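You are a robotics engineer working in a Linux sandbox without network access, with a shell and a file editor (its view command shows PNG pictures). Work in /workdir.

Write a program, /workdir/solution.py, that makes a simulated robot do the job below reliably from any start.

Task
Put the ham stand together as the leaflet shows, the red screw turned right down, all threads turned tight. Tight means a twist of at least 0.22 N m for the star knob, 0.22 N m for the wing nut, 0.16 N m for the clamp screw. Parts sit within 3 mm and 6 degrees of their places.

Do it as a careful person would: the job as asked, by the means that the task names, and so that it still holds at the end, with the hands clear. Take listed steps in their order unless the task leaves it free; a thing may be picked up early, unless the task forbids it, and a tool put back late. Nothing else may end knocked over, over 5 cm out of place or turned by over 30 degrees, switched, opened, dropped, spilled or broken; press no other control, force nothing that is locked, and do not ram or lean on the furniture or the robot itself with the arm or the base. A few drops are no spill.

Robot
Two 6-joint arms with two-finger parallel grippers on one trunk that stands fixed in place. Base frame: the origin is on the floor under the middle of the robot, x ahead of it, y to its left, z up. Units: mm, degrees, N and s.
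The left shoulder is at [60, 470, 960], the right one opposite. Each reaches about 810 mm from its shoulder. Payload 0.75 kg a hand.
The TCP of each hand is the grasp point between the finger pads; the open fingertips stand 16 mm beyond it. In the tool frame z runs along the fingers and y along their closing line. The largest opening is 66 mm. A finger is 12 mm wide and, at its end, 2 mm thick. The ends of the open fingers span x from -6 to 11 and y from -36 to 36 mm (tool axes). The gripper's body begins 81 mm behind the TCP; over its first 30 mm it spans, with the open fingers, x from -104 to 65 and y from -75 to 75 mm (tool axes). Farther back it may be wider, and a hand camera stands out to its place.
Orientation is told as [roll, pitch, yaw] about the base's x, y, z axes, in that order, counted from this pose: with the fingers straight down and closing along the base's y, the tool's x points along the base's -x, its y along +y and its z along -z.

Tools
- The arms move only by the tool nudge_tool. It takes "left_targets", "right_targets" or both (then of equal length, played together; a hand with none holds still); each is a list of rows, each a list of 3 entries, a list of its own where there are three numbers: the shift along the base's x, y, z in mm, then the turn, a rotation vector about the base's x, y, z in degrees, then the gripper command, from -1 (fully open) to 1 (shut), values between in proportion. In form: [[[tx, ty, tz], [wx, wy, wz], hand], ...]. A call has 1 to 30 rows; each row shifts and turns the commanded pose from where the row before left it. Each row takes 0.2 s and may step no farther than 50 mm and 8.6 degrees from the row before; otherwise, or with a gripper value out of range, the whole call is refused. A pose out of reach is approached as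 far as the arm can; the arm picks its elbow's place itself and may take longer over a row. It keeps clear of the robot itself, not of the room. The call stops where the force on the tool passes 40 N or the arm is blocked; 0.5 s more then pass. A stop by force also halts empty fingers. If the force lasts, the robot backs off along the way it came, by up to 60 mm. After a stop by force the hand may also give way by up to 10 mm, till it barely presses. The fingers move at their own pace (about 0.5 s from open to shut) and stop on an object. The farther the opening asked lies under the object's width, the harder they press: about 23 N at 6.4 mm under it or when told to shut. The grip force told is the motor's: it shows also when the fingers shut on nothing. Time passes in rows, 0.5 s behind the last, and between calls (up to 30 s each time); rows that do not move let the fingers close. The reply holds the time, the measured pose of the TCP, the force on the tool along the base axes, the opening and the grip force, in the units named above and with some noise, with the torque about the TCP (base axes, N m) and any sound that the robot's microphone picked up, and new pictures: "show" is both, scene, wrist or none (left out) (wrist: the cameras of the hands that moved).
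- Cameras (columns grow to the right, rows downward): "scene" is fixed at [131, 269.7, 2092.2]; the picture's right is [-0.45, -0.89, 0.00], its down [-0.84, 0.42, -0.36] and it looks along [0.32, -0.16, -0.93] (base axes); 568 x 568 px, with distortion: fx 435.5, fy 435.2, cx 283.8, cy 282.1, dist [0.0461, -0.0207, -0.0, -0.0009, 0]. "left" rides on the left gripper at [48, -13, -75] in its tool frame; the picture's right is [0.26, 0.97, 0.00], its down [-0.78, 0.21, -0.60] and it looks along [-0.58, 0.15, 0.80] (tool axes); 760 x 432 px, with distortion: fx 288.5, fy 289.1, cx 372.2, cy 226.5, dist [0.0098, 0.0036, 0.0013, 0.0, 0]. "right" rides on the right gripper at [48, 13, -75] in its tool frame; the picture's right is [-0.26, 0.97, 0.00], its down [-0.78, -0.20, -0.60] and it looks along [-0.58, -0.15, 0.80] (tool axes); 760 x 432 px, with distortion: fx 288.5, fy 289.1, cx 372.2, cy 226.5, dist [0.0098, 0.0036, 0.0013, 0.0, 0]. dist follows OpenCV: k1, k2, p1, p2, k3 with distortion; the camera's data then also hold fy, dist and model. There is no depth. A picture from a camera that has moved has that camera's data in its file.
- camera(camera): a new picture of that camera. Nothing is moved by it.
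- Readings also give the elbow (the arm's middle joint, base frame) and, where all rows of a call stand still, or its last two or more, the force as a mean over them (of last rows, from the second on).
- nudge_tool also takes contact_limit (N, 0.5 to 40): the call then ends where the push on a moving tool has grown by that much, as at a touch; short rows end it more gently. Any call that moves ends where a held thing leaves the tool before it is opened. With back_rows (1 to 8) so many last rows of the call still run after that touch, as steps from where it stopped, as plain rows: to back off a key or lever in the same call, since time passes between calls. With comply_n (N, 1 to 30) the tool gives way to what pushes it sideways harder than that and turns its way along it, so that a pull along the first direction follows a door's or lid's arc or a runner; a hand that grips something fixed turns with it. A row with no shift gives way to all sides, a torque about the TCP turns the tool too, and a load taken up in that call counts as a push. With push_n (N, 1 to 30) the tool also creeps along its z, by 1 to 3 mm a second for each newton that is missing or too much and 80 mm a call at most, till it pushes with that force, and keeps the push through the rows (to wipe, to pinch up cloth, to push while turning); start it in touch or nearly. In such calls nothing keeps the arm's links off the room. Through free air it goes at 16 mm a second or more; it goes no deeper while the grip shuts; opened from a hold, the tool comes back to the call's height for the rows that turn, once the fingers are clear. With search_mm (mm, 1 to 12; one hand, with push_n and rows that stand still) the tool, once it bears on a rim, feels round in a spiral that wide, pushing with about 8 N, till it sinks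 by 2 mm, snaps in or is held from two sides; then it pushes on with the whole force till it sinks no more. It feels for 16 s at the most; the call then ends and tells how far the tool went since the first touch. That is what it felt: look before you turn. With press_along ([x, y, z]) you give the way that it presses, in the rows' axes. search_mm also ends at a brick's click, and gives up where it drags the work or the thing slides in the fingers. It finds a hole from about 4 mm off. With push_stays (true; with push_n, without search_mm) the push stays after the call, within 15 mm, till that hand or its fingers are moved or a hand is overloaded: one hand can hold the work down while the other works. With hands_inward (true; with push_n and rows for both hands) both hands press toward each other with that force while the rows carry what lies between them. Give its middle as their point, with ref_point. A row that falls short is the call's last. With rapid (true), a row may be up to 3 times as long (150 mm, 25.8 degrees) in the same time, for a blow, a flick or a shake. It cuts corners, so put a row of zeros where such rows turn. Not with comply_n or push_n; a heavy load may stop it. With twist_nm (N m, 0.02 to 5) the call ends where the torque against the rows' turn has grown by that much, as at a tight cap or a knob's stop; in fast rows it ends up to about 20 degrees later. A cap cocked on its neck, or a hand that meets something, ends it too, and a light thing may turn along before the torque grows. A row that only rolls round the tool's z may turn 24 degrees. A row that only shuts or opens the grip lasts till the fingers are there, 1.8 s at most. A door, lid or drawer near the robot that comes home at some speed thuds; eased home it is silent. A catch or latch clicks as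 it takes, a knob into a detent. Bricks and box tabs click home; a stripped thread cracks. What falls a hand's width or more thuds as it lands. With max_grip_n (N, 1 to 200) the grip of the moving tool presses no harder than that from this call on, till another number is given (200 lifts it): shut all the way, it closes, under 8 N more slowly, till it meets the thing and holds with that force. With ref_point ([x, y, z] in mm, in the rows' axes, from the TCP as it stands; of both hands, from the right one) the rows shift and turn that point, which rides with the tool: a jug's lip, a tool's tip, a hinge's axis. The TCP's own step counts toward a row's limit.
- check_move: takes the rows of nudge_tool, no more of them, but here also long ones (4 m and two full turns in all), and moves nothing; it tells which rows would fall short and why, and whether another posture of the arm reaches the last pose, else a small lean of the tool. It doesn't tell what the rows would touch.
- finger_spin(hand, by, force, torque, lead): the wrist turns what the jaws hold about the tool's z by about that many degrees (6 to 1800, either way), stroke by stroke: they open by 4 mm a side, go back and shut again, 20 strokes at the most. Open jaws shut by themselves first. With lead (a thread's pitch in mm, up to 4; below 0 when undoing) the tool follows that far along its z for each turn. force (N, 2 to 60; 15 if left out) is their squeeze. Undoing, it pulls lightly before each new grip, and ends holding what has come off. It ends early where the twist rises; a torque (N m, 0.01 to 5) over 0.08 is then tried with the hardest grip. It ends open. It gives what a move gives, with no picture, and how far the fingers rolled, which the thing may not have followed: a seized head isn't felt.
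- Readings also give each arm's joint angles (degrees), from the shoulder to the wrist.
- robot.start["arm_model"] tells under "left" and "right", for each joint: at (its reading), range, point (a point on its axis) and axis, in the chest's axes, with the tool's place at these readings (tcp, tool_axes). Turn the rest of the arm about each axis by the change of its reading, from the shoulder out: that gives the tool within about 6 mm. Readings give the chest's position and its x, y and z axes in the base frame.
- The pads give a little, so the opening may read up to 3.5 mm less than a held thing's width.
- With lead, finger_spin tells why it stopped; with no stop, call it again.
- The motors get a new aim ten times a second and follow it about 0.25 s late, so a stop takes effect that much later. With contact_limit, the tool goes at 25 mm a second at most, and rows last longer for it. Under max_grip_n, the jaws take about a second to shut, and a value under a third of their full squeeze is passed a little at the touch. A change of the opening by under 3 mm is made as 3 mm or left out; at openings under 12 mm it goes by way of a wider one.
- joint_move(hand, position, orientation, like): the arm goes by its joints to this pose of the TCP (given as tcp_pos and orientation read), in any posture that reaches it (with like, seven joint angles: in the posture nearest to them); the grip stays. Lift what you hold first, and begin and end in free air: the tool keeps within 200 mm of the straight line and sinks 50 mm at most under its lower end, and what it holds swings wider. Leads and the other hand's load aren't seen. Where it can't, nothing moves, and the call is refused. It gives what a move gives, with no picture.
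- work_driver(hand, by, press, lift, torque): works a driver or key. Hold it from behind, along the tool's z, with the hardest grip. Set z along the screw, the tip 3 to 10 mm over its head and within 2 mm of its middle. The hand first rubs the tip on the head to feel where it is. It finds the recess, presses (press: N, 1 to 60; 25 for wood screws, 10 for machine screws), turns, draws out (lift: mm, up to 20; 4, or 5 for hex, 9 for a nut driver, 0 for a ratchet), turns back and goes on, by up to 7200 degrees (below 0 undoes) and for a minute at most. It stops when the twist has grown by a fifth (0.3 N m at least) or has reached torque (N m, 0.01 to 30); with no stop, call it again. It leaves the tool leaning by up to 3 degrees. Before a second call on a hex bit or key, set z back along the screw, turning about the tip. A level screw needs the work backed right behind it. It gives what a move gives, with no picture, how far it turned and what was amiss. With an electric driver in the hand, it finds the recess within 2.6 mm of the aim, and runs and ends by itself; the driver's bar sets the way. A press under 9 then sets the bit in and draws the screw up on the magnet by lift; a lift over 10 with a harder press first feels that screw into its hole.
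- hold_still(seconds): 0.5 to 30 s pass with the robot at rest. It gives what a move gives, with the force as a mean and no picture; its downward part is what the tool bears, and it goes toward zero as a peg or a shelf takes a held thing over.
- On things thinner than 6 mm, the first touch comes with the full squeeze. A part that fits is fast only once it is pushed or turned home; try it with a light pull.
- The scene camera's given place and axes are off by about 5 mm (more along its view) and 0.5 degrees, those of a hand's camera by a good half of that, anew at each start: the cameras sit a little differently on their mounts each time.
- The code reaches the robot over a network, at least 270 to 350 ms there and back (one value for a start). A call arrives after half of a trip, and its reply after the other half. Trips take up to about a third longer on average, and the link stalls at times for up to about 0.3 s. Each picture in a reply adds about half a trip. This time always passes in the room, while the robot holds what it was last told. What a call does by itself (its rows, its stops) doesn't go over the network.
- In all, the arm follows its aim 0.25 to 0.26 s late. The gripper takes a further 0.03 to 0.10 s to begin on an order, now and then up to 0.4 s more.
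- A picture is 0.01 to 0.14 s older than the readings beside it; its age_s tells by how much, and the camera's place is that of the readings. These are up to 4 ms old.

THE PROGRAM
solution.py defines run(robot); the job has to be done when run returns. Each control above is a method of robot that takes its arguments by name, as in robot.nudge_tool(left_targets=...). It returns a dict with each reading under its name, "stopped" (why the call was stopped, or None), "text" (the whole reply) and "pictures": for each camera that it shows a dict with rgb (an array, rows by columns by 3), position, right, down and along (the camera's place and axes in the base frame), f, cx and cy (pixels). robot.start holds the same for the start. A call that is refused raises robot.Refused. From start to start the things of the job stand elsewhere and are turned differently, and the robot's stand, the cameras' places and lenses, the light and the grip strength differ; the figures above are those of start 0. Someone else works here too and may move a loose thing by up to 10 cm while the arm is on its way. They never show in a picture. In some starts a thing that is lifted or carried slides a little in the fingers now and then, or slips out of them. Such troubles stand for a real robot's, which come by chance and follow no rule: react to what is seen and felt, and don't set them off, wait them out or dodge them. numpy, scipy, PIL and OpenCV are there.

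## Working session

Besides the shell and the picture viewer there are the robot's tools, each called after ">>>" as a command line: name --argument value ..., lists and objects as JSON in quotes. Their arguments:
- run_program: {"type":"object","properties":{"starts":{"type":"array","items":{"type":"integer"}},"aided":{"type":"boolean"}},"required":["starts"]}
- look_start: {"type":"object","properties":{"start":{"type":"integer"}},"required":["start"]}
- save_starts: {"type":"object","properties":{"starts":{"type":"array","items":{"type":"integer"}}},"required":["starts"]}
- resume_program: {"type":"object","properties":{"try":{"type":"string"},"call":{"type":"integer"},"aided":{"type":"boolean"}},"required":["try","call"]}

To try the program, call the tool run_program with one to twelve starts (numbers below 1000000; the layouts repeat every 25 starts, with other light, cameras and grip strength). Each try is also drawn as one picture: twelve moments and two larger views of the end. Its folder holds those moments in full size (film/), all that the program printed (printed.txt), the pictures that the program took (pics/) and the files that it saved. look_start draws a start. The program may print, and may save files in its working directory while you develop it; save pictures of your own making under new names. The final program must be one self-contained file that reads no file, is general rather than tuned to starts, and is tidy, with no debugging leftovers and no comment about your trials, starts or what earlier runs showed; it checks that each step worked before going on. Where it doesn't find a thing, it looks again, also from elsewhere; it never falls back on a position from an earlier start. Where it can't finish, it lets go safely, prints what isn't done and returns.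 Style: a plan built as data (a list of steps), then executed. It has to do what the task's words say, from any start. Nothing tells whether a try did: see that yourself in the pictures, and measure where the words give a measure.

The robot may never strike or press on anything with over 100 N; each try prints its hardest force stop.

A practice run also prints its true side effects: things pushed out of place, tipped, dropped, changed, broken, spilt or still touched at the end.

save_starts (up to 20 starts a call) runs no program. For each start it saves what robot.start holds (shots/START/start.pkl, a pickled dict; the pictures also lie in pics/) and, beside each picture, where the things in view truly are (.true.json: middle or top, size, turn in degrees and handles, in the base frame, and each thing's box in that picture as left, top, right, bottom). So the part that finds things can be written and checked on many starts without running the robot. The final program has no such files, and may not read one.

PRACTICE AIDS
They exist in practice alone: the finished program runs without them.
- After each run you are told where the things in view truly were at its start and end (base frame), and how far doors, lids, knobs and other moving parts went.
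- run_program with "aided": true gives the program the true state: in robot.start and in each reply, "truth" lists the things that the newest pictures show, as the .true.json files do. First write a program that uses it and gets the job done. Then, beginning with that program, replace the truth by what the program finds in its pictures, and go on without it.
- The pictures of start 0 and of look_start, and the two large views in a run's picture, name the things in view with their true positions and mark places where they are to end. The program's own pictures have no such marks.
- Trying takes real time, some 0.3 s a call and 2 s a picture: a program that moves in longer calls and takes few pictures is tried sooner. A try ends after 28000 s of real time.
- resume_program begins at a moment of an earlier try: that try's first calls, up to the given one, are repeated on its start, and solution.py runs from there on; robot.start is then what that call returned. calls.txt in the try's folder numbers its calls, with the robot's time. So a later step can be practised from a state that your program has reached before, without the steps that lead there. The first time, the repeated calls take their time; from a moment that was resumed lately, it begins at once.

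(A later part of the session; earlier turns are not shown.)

```bash
cd /workdir && cat src/60_routes.py src/65_grasps.py src/70_bench.py
```

```text
# ---------------------------------------------------------------------------------------------
# Ways through the room, and places to look from.
# ---------------------------------------------------------------------------------------------
class Trouble(Exception):
    """A step did not come out as it should."""


class NoWay(Trouble):
    """Something stands between the arm and its goal."""


def between(start, stop):
    count = int(max(norm((forward(stop) - forward(start))[:3, 3]) / 8, norm(stop - start) / 3)) + 2
    return np.linspace(start, stop, count)


def route(arm, relief, goal, points):
    """Postures that lead from the arm's to the goal, with room for the hand and these points (tool frame)."""
    ends = np.array([arm.joints, goal])
    end_room, tools = relief.room_for(arm, ends, points), arm.place(ends)

    def lifted(tool, lift, back=0.0):
        inward = unit((arm.base[:3, 3] - tool[:3, 3]) * (1, 1, 0))
        return np.clip(arm.solve(shifted(tool, lift * EZ + back * inward)), JOINT_LOW, JOINT_HIGH)

    def passable(start, stop):
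        path = between(start, stop)
        away = norm(arm.place(path)[:, None, :3, 3] - tools[:, :3, 3], axis=-1)
        wanted = np.minimum((np.minimum(end_room - 1.2, 0.6 * end_room) + 0.1 * away).min(1), 14)
        return np.all(relief.room_for(arm, path, points) >= wanted)

    steps = [(0, 0), (30, 0), (70, 0), (120, 0), (120, 50), (180, 0), (180, 80), (250, 40), (250, 130)]
    exits, entries = ([stop for stop in [end] + [lifted(tool, *step) for step in steps[1:]] if passable(end, stop)]
                      for end, tool in zip(ends, tools))
    middle = arm.place(ends.mean(0))
    detours = [[]] + [[lifted(middle, max(height - middle[2, 3], 0), back)]
                      for height, back in ((180, 0), (270, 30), (320, 120), (320, 220))]
    options = [[ends[0], a, *via, b, goal] for a in exits for via in detours for b in entries]
    for stops in sorted(options, key=lambda option: norm(np.diff(option, axis=0) * (2, 2, 2, 1, 1, 1), axis=1).sum()):
        if all(passable(a, b) for a, b in zip(stops[1:-2], stops[2:-1])):
            return [b for a, b in zip(stops, stops[1:]) if norm(b - a) > 1e-6] or [goal]
    raise NoWay('the %s arm finds no free way' % arm.side)


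def lookouts(arm, relief, target, distances, points):
    """Postures in which the hand's camera has a clear sight of a point: joint angles, camera poses and room."""
    bearing, tilt, distance, row = np.array(list(itertools.product(
        np.arange(-180, 180, 15), (-15, 0, 15, 30, 45, 60), distances, (-0.5, -0.25, 0.0)))).T
    rotation, mount = aim(bearing, tilt), arm.mount
    sight = rotation @ mount[:3, :3] @ unit(np.c_[0 * row, row, 1 + 0 * row])[..., None]
    tools = np.tile(np.eye(4), (len(row), 1, 1))
    tools[:, :3, :3], tools[:, :3, 3] = rotation, target - sight[..., 0] * distance[:, None] - rotation @ mount[:3, 3]
    joints = arm.solve(tools)
    joints = joints[(leeway(joints) > 0) & (sight[:, 2, 0] < -0.25)]
    eyes = (arm.place(joints) @ mount)[:, :3, 3]
    line = eyes[:, None] + (target - eyes)[:, None] * np.linspace(0, 0.8, 30)[:, None]
    joints = joints[(line[..., 2] > relief.height(line)).all(1)]
    room = relief.room_for(arm, joints, points)
    return joints[room > 8], arm.place(joints[room > 8]) @ mount, room[room > 8]


# ---------------------------------------------------------------------------------------------
# Grasps, and chains of them that bring a part from where it lies to its seat.
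# ---------------------------------------------------------------------------------------------
@dataclass
class Pinch:
    """Where the pads meet a part: the point between them, their closing line, the width there and how poor a hold it is."""
    point: tuple
    line: tuple
    width: float
    penalty: float = 0.0
    off_seat: float = 0.0   # how much poorer it is for putting the part in

    @property
    def opening(self):
        return min(self.width + 13, WIDEST)


NEVER = np.inf
PINCHES = {
    'ring': [Pinch((0, 0, 5.5), EY, 38), Pinch((0, 0, 7.7), EY, 38, 1), Pinch((0, 14, 5), EZ, 10, 3, 2)],
    'column': [Pinch((0, 0, 74), EY, 30, 0.5), Pinch((0, 0, 34), EY, 30)],
    'sleeve': [Pinch((0, 0, 15), EY, 18), Pinch((0, 0, 22), EY, 18, 0.5), Pinch((0, 3, 15), EZ, 30, 2, NEVER)],
    'yoke': [Pinch((0, 0, 7), EY, 26), Pinch((22, 0, 12), EY, 26, 0.5), Pinch((45, 0, 21), EY, 26, 4, NEVER),
             Pinch((0, 4, 5.5), EZ, 11, 2, 2), Pinch((45, 4, 14), EZ, 28, 4, NEVER)],
    'bar': [Pinch((0, 0, 6), EY, 26), Pinch((0, 0, 8.5), EY, 26, 0.5), Pinch((20, 0, 7), EY, 26, 1.5, 1),
            Pinch((45, 0, 7), EY, 26, 5, NEVER), Pinch((0, 6, 6), EZ, 12, 2, 2)],
    'knob': [Pinch((0, 0, 21.5), EY, 29), Pinch((0, 0, 21.5), EX, 34, 1.5), Pinch((0, 0, 6), EY, 18, 2, NEVER)],
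    'screw': [Pinch((0, 0, 38), EY, 25.5), Pinch((0, 0, 38), EX, 30, 1), Pinch((0, 0, 12), EY, 7.8, 3, NEVER)],
    'foot': [Pinch((0, 0, 20), EY, 24), Pinch((0, 0, 20), EX, 24), Pinch((0, 0, 5), EY, 44, 1),
             Pinch((24, 12, 4), EZ, 8, 4, NEVER)],
    'nut': [Pinch((0, 0, 14.5), EX, 40, 1), Pinch((0, 0, 6.5), EY, 16), Pinch((0, 5, 5), EZ, 10, 1, NEVER)],
    'cradle': [Pinch((0, 0, 28), EY, 37), Pinch((0, 0, 17), EX, 12, 2, NEVER), Pinch((0, 0, 10), EY, 12, 3, NEVER),
               Pinch((36, 9, 46), (-0.47, 0, 0.88), 4.6, 3, 2)],
    'dish': [Pinch((0, 0, 13), EY, 56), Pinch((22, 0, 13), EY, 56, 1), Pinch((54, 0, 13), EX, 2, 3)],
    'pin': [Pinch((0, 0, 46), EY, 12), Pinch((0, 0, 36), EY, 12)],
}
RESTS = {'column': [UP, SIDE], 'yoke': [UP, SIDE], 'knob': [UP, SIDE], 'screw': [SIDE], 'nut': [UP, SIDE],
         'cradle': [UP, SIDE]}      # how a part may be put down; all others upright
PAD_MIDDLE, FINGERTIP = 2.5, 16.0
REGRASP = 7.0           # what it costs to put a part down and take it anew
SPOTS = ([(x, y, DECK) for x, y in ((-52, 20), (0, -55), (-52, 85), (52, 60), (0, 115), (52, -15), (-52, -15))]
         + [(-92, y, MAT_TOP) for y in (-60, -20, 20, 60, -170, 170)]
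         + [(x, side * y, MAT_TOP) for x in (-75, -30, 30) for y in (270, 330, 390, 450) for side in (1, -1)])
SKEWS = [14 * np.array(steps) for steps in itertools.product(range(-2, 3), repeat=3) if norm(steps) <= 2]
ROUGH_SKIN = np.vstack([skin(HAND_BODY, 22.0), skin(fingers(40), 18.0)])
HOVER = 22.0            # how far over a seat's entry a part is brought first


@dataclass
class Grasp:
    pinch: Pinch
    hold: np.ndarray    # the tool in the part's frame
    penalty: float


@cache
def grasps(kind):
    """The ways to close the fingers on a part without touching it elsewhere."""
    shape, found, body, jaws = PARTS[kind], [], Shape(HAND_BODY), cache(lambda opening: Shape(fingers(opening)))
    for pinch, side, pitch, (depth, penalty) in itertools.product(
            PINCHES[kind], (1, -1), np.arange(0, 360, 7.5), ((3.5, 1.2), (6.5, 0.3), (10, 0))):
        line = side * unit(np.array(pinch.line, float))
        if side < 0 and pinch.point[:2] == (0, 0) and line[2] == 0:
            continue
        along = turn(line * pitch) @ unit(np.cross(line, EY if abs(line[1]) < 0.9 else EX))
        axes = np.c_[np.cross(line, along), line, along]
        hold = pose(pinch.point - axes @ (PAD_MIDDLE, 0, FINGERTIP - depth), axes)
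        part = apply(inverse(hold), shape.skin)
        touching = [(jaws(pinch.width + 2.5).distance(part), 0), (body.distance(part), 5)]
        coming = [(jaws(pinch.opening).distance(part + back * EZ), 1) for back in (10, 25)]
        if all(distance.min() > least for distance, least in touching + coming):
            found.append(Grasp(pinch, hold, pinch.penalty + penalty))
    return found


@cache
def twins(kind):
    """The motions that bring a part onto itself."""
    shape = PARTS[kind]
    turns = [spun(EZ, yaw) for yaw in np.arange(0, 360, 360 / (shape.symmetry or 24))]
    return np.array(turns + [about(shape.middle, 180 * EX) @ other for other in turns if shape.flips])


def nearest_twin(kind, placement, like):
    """Of the poses that fill the same space, the one that is turned least from another."""
    poses = placement @ twins(kind)
    best = poses[np.sum(poses[:, :3, :3] * like[:3, :3], axis=(1, 2)).argmax()]
    return best if PARTS[kind].symmetry else best @ spun(EZ, heading(like[:3, 0] @ best[:3, :3]))


def displacement(kind, first, second):
    """How far any point of a part moves from one pose to another."""
    return norm(apply(first, PARTS[kind].corners) - apply(nearest_twin(kind, second, first), PARTS[kind].corners), axis=1).max()


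def squared(kind, placement):
    """A round part's pose, turned about its own axis so that its y lies level."""
    if PARTS[kind].symmetry or abs(placement[2, 2]) > 0.9995:
        return placement
    return placement @ spun(EZ, np.degrees(np.arctan2(placement[2, 1], placement[2, 0])))


def pick_risk(room, arm, tools, opening):
    return room.risk_along(arm, [tools, backed(tools, 15), backed(tools, 40), shifted(tools, 30 * EZ)], opening)


def seat_risk(room, arm, tools, opening, depth, free_fall):
    """For tools that hold a part where it is to rest: the risk of bringing it there, and how far above they let go."""
    falls = [fall for fall in (0, 3, 6, 10, 16, 25, 35, 50, 65) if fall <= free_fall]
    above = np.arange(depth + HOVER, falls[-1], -25)
    risk, best = room.risk_along(arm, [shifted(tools, up * EZ) for up in above], opening), np.full(len(tools), np.inf)
    heights = np.zeros(len(tools))
    for fall in reversed(falls):
        some, there = np.isfinite(risk), shifted(tools, fall * EZ)
        risk[some] = np.maximum(risk[some], room.risk(arm, there[some], opening))
        total = risk + 0.5 * fall ** 0.5
        better = total < best
        total[better] += room.risk(arm, backed(there[better], 35), opening) / 2
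        better = total < best
        best[better], heights[better] = total[better], fall
    return best, heights


def rough_risk(room, arm, tools, opening):
    """A quick guess at pick_risk for open ground."""
    joints = arm.solve(tools)
    slack = np.minimum(leeway(joints), leeway(arm.solve(shifted(tools, 30 * EZ)))) - 1
    risk = np.where(slack > 0, 3 * np.exp(-abs(slack) / 4), np.inf)
    for relief, points, least, weight, fade in ((ground(), np.vstack(fingers(opening)), 0.9, 3, 1.5),
                                                (room.whole, np.vstack(HAND_BODY), 6, 15, 4),
                                                (room.things, ROUGH_SKIN, 9, 25, 4)):
        some = np.isfinite(risk)
        clearance = relief.clearance(tools[some], points)
        risk[some] += np.where(clearance > least, weight * np.exp(-abs(clearance) / fade), np.inf)
    return risk


@dataclass
class Pick:
    cost: float
    arm: Arm
    grasp: Grasp
    tool: np.ndarray
    opening: float
    pose: np.ndarray        # the part's, as the twin that the grasp is meant for


@dataclass
class Drop:
    cost: float
    pose: np.ndarray        # where the part comes to rest
    fall: float             # how far above that it is let go
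    is_seat: bool


class Planner:
    """Weighs the ways to bring one kind of part into the seat of a step."""

    def __init__(self, arms, room, step, seat):
        self.arms, self.room, self.step, self.seat = arms, room, step, seat
        self.grasps, self.twins, self.checked = grasps(step.kind), twins(step.kind), set()
        self.penalty = np.array([grasp.penalty for grasp in self.grasps])
        self.turns = np.array([spun(EZ, yaw) for yaw in range(0, 360, 15)]) if step.twist else self.twins
        self.seating = self.table(seat, lambda *how: seat_risk(*how, step.depth, step.free_fall)[0], self.turns).min(-1)
        self.seating += [grasp.pinch.off_seat for grasp in self.grasps]

    def table(self, placement, risk_of, turns):
        """Risks by arm, grasp and turn of a part that lies so."""
        tools = squared(self.step.kind, placement) @ turns @ np.array([[grasp.hold] for grasp in self.grasps])
        openings = np.array([[grasp.pinch.opening] for grasp in self.grasps])
        risks = np.full((len(self.arms), *tools.shape[:2]), np.inf)
        for (k, arm), opening in itertools.product(enumerate(self.arms), np.unique(openings)):
            some = (tools[..., 2, 2] < 0.05) & (openings == opening)
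            if some.any():
                risks[k][some] = risk_of(self.room, arm, tools[some], opening)
        return risks

    @cached_property
    def placements(self):
        """Poses in which the part can rest on free, flat ground."""
        shape, spots, found = PARTS[self.step.kind], [], np.zeros((0, 4, 4))
        resting = np.array([pose(-rotation @ shape.middle * (1, 1, 0) - (shape.corners @ rotation[2]).min() * EZ, rotation)
                            for rotation in attitudes(self.step.kind, RESTS.get(self.step.kind, [UP]), 20)])
        for spot in np.array(SPOTS, float):
            poses = shifted(resting, spot)
            free = (self.room.things.clearance(poses, shape.skin) > 10) & (ground().clearance(poses, shape.skin) > -1)
            flat = np.ptp(ground().height(spot + lathe([(0.55 * shape.radius, 0)]))) < 1
            if flat and free.mean() > 0.3 and all(norm(spot - other) > 70 for other in spots):
                spots.append(spot)
                found = np.vstack([found, poses[free]])
        return found

    @cached_property
    def via(self):
        """Risks by arm, grasp and placement; they are guesses until a chain leads there."""
        return np.stack([self.table(placement, rough_risk, self.twins).min(-1) for placement in self.placements], -1)

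    def onward(self, entry):
        """What it costs to go on from each placement; entry() tells what it costs to get there."""
        while True:
            held = self.seating
            for _ in range(4):
                taking = (self.via + (self.penalty + held)[..., None]).reshape(-1, len(self.placements))
                lying = REGRASP + taking.min(0)
                held = np.minimum(self.seating, (self.via + lying).min(-1))
            chain = [np.argmin(entry() + lying)]
            for _ in range(3):
                grip = np.unravel_index(taking[:, chain[-1]].argmin(), held.shape)
                if held[grip] < self.seating[grip]:
                    chain.append(np.argmin(self.via[grip] + lying))
            if self.checked.issuperset(chain):
                return lying
            for k in set(chain) - self.checked:
                self.via[..., k] = self.table(self.placements[k], pick_risk, self.twins).min(-1)
                self.checked.add(k)

    def square_pick(self, placement, risk_of, narrower, extra):
        picking = self.table(placement, lambda room, arm, tools, opening: risk_of(room, arm, tools, opening - narrower),
                             self.twins)
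        picking += self.penalty[:, None] + extra
        costs = picking + self.seating[..., None]
        if costs.min() > picking.min() + self.seating.min() + REGRASP and len(self.placements):
            lying = self.onward(lambda: (picking.min(-1)[..., None] + self.via).min((0, 1)))
            costs = np.minimum(costs, picking + (self.via + lying).min(-1)[..., None])
        arm, k, twin = np.unravel_index(costs.argmin(), costs.shape)
        grasp, taken = self.grasps[k], squared(self.step.kind, placement) @ self.twins[twin]
        return Pick(costs.min(), self.arms[arm], grasp, taken @ grasp.hold, grasp.pinch.opening - narrower, taken)

    def pick(self, placement):
        """How best to take a part that lies so: squarely, else with barely open jaws, else askew for them to square it."""
        shape, best = PARTS[self.step.kind], self.square_pick(placement, pick_risk, 0, 0)

        def skew_risk(room, arm, tools, opening):
            risk, jaws = pick_risk(room, arm, tools, opening), Shape(fingers(opening))
            for k in np.nonzero(np.isfinite(risk))[0]:
                part = apply(inverse(tools[k]) @ placement, shape.skin)
                risk[k] += 0 if min(jaws.distance(part + back * EZ).min() for back in (0, 12)) > 1.5 else np.inf
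            return risk

        for skew in sorted(SKEWS, key=norm):
            narrower, extra = (0, 4 + norm(skew) / 3) if skew.any() else (7, 3)
            if best.cost > self.seating.min() + REGRASP * (1 + skew.any()) + extra:
                skewed = about(apply(placement, shape.bulk), placement[:3, :3] @ skew) @ placement
                other = self.square_pick(skewed, skew_risk, narrower, extra)
                if other.cost < best.cost:
                    best, other.pose = other, placement @ inverse(skewed) @ other.pose
        return best

    def drop(self, arm, hold, pinch, may_seat):
        """Where best to bring a part that is held so: into its seat, or to a place where it can be taken anew."""
        poses = self.seat @ self.turns
        risk, falls = seat_risk(self.room, arm, poses @ hold, pinch.opening, self.step.depth, self.step.free_fall)
        k = risk.argmin()
        best = Drop(risk[k] + pinch.off_seat if may_seat else np.inf, poses[k], falls[k], True)
        if best.cost > self.seating.min() + REGRASP and len(self.placements):
            poses = np.vstack([squared(self.step.kind, placement) @ self.twins for placement in self.placements])
            risk, falls = seat_risk(self.room, arm, poses @ hold, pinch.opening, 0, 6)
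            lying = self.onward(lambda: risk.reshape(-1, len(self.twins)).min(1))
            risk += np.repeat(lying, len(self.twins))
            k = risk.argmin()
            best = min(best, Drop(risk[k], poses[k], falls[k], False), key=lambda drop: drop.cost)
        return best


# ---------------------------------------------------------------------------------------------
# What is known of the workplace, and the looks that find it out.
# ---------------------------------------------------------------------------------------------
KIT = {'foot': 1, 'nut': 2, 'cradle': 1, 'dish': 1, 'pin': 2, 'ring': 2, 'column': 2, 'yoke': 1, 'sleeve': 2, 'bar': 1,
       'knob': 2, 'screw': 1}
STAND = {'board': BOARD, 'post': POSTS}
UNSURVEYED = ([box((-130, 232), (200, 600), (0, 100)), box((-130, 232), (-660, -50), (0, 85)),
               plate([(125, 0), (390, 0), (300, 270)], 290) - 160 * EY]
              + [lathe([(14, 0), (14, ROD_TOP + 10)], (x, ROD_Y)) for x in (-ROD_X, ROD_X)])
# The left arm's survey: the spot looked at, the bearing from the arm's own and the tilt; the right one's is mirrored.
SURVEY = [(120, 560, 0, 10), (-40, 520, 35, -10), (-20, 380, -30, -10), (130, 400, 20, 20), (110, 250, -35, 25),
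          (-30, 250, 25, 0), (40, 150, 10, 25), (0, 60, -15, 20), (30, -20, 15, 40), (-20, 130, -40, 30),
          (60, 330, -60, 15), (60, 450, 55, 25)]
GOOD_FIT = 0.5
USUAL_SIDE = {kind: -400 if kind in ('foot', 'nut', 'cradle', 'dish', 'pin', 'screw') else 400 for kind in KIT}


@dataclass(eq=False)
class Part:
    kind: str
    pose: np.ndarray
    seated: bool = False

    @property
    def shape(self):
        return PARTS[self.kind]

    @property
    def centre(self):
        return apply(self.pose, self.shape.middle)


def board_centre(views, around, reach):
    """Where the views together show most of a board's top."""
    grid = np.moveaxis(np.mgrid[-reach - 80:reach + 80:3, -reach - 210:reach + 210:3, DECK:DECK + 1][..., 0], 0, -1) + around
    evidence = sum(view.shows(grid) * (view.chance('board', view.project(grid)) - 0.4) for view in views)
    score = cv2.blur(evidence, (133, 50), borderType=cv2.BORDER_CONSTANT)
    if score.max() < 0.15:
        raise Trouble('the board is not in sight')
    return grid[np.unravel_index(score.argmax(), score.shape)] - DECK * EZ


def settled(kind, placement):
    """A part's pose without the slight tilt that a fit gives to what in truth lies flat."""
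    shape, up = PARTS[kind], placement[2, :3]
    lies = [EZ, -EZ] + ([EY, -EY] if shape.symmetry else [unit(up * (1, 1, 0) + 1e-9)])
    nearest = min(lies, key=lambda lie: angle(lie, up))
    if np.radians(angle(nearest, up)) * shape.radius > 0.9:
        return placement
    return about(apply(placement, shape.middle), swing(placement[:3, :3] @ nearest, EZ)) @ placement


class Bench:
    def __init__(self, robot):
        self.arms = [Arm(robot, side) for side in SHOULDERS]
        self.parts, self.board, self.scenery, self.busy = [], np.eye(4), UNSURVEYED, None

    def room(self, without=None):
        return Room(self.scenery + [apply(self.board, piece) for piece in POSTS.pieces]
                    + [apply(part.pose, piece) for part in self.parts if part is not without for piece in part.shape.pieces])

    def blockers(self, near, without=None):
        """What may hide something at this point."""
        return ([(part.shape, part.pose) for part in self.parts if part is not without and norm(part.centre - near) < 220]
                + [(FURNITURE, np.eye(4))] + [(shape, self.board) for shape in STAND.values() if without is not None])

    def go(self, arm, goal, room, load=np.zeros((0, 3)), opening=None):
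        """Takes an arm to a posture, the other one having made way."""
        if self.busy not in (None, arm):
            self.park()
        self.busy, points = arm, np.vstack([finger_skin(arm.opening), finger_skin(opening or arm.opening), load])
        stops = route(arm, room.whole, goal, points)
        arm.width = opening or arm.width
        if not arm.travel(stops):
            raise Trouble('the %s arm was stopped on its way' % arm.side)

    def park(self):
        if self.busy:
            self.go(self.busy, self.busy.parked, self.room())
            self.busy = None

    def find_board(self):
        """Lifts both hands well over the counter and looks for the board from there."""
        views = []
        for arm in self.arms:
            arm.travel([np.clip(arm.solve(shifted(arm.tool, 50 * EZ)), JOINT_LOW, JOINT_HIGH), arm.parked])
        for arm in self.arms:
            for bearing in (10, 35, 60):
                arm.travel([backward(pose([290, 0, 235], aim(0, 15))) - arm.hand * bearing * np.eye(6)[0]])
                views.append(arm.look())
            arm.travel([arm.parked])
        centre = board_centre(views, np.array([480, 80, COUNTER]), 300)
        for arm in self.arms:
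            rebase(arm, [], pose(-centre))

    def sweep(self, arm, lower=0):
        """Views of all that lies on an arm's side of the counter."""
        room, views = self.room(), []
        for x, y, bearing, tilt in SURVEY:
            target = np.array([x, arm.hand * y, 0.0])
            for more in range(0, 60, 5):
                rotation = aim(heading(target - arm.base[:3, 3]) + arm.hand * bearing, tilt + more)
                sight = rotation @ arm.mount[:3, :3] @ unit(np.array([0, -0.42, 1]))
                eye = target + sight / sight[2] * ((275 if y > 330 else 330) - lower - 1.5 * more)
                joints = arm.solve(pose(eye - rotation @ arm.mount[:3, 3], rotation))
                if leeway(joints) > 0 and room.whole.room_for(arm, joints[None], finger_skin(WIDEST))[0] > 13:
                    with suppress(NoWay):
                        self.go(arm, joints, room, opening=WIDEST)
                        views.append(arm.look())
                    break
        return views

    def survey(self):
        """Calibrates both arms on the board and finds the leaflet and the parts."""
        self.find_board()
        views = []
        for arm in self.arms:
            own = self.sweep(arm)
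            level(arm, own, calibrate(arm, own))
            fit = refine(STAND, pose(board_centre(own, np.zeros(3), 60)), own, (9, 9, 0.3, 0.03, 0.03, 2), (10, 6, 3, 2, 1.2, 1.2))
            if fit.share < 0.4:
                raise Trouble('the board is not where it seemed to be')
            rebase(arm, own, inverse(fit.pose))
            views += own
        self.scenery = [apply(find_leaflet(views), LEAFLET_STAND)]
        self.spot(KIT, views)
        for kind in filter(self.missing, KIT):
            self.search(kind)

    def missing(self, kind):
        return KIT[kind] - sum(part.kind == kind for part in self.parts)

    def spot(self, kinds, views):
        """Adds the missing parts of these kinds that the views show, and looks more closely where they leave doubt."""
        found = hulls(views)
        for closely, kind in itertools.product((False, True), sorted(kinds, key=lambda kind: -PARTS[kind].radius)):
            shape, (points, votes) = PARTS[kind], found[kind]
            for _ in range(4):
                known = [part for part in self.parts if part.kind == kind]
                for part in known:
                    votes = votes * (shape.distance(apply(inverse(part.pose), points)) > 9)
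                if not self.missing(kind) or votes.sum() < 2:
                    break
                centre = likeliest(shape, points, votes)
                close = self.looks_at(centre, (170, 220), 3) if closely else []
                fit = identify(kind, centre, views + close, self.blockers(centre, kind))
                part = Part(kind, settled(kind, fit.pose))
                if fit.score > (0.45 if closely else 0.53) and all(norm(part.centre - other.centre) > 8 for other in known):
                    self.parts.append(part)
                else:
                    votes = votes * (norm(points - centre, axis=1) > 1.3 * shape.radius)

    def look_at(self, arm, target, distances, unlike, room, load=np.zeros((0, 3))):
        """A view of a point, from well aside of some other places; None if the arm has no such outlook."""
        joints, cameras, space = lookouts(arm, room.whole, target, distances, np.vstack([finger_skin(arm.opening), load]))
        sights = target - cameras[:, :3, 3]
        apart = np.min([angle(sights, target - eye) for eye in unlike] + [np.full(len(joints), 50)], axis=0)
        costs = norm((joints - arm.joints) * (1, 1, 1, 0.5, 0.5, 0.5), axis=1) / 8 - apart + norm(sights, axis=1) / 6 - space
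        for k in np.argsort(costs)[:3]:
            with suppress(NoWay):
                self.go(arm, joints[k], room, load)
                return arm.look()

    def looks_at(self, target, distances, count, arm=None, unlike=()):
        arm = arm or min(self.arms, key=lambda arm: norm(arm.base[:3, 3] - target))
        room, views = self.room(), []
        for _ in range(count):
            view = self.look_at(arm, target, distances, [*unlike, *(view.pose[:3, 3] for view in views)], room)
            views += [view] if view else []
        return views

    def locate(self, part, views):
        """Fits a part anew about where it is thought to be; tells whether the newest view shows it there."""
        kind, blockers = part.kind, self.blockers(part.centre, part)
        fit = refine({kind: part.shape}, part.pose, views, (5, 5, 3, 8, 8, 12), (6, 3, 2, 1.2, 1.2), blockers, grounded=not part.seated)
        fit, = judge(kind, [fit], views, blockers)
        if fit.score < GOOD_FIT + 0.2 and not part.seated:
            other = identify(kind, apply(fit.pose, part.shape.bulk), views, blockers)
            fit = other if other.score > fit.score + 0.03 else fit
        if fit.score < GOOD_FIT or presence(kind, fit.pose, views[-1], blockers) < 0.5:
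            return False
        part.pose = settled(kind, nearest_twin(kind, fit.pose, part.pose))
        return True

    def search(self, kind, near=None):
        """Looks for missing parts of a kind: first round a place, then all over the counter, from other heights."""
        side = near[1] if near is not None else USUAL_SIDE[kind]
        arms = sorted(self.arms, key=lambda arm: abs(arm.base[1, 3] - side))
        if near is not None:
            self.spot([kind], self.looks_at(near * (1, 1, 0) + 15 * EZ, (260, 320), 4))
        for lower, arm in itertools.product((50, 90), arms):
            if self.missing(kind):
                self.spot([kind], self.sweep(arm, lower))
```

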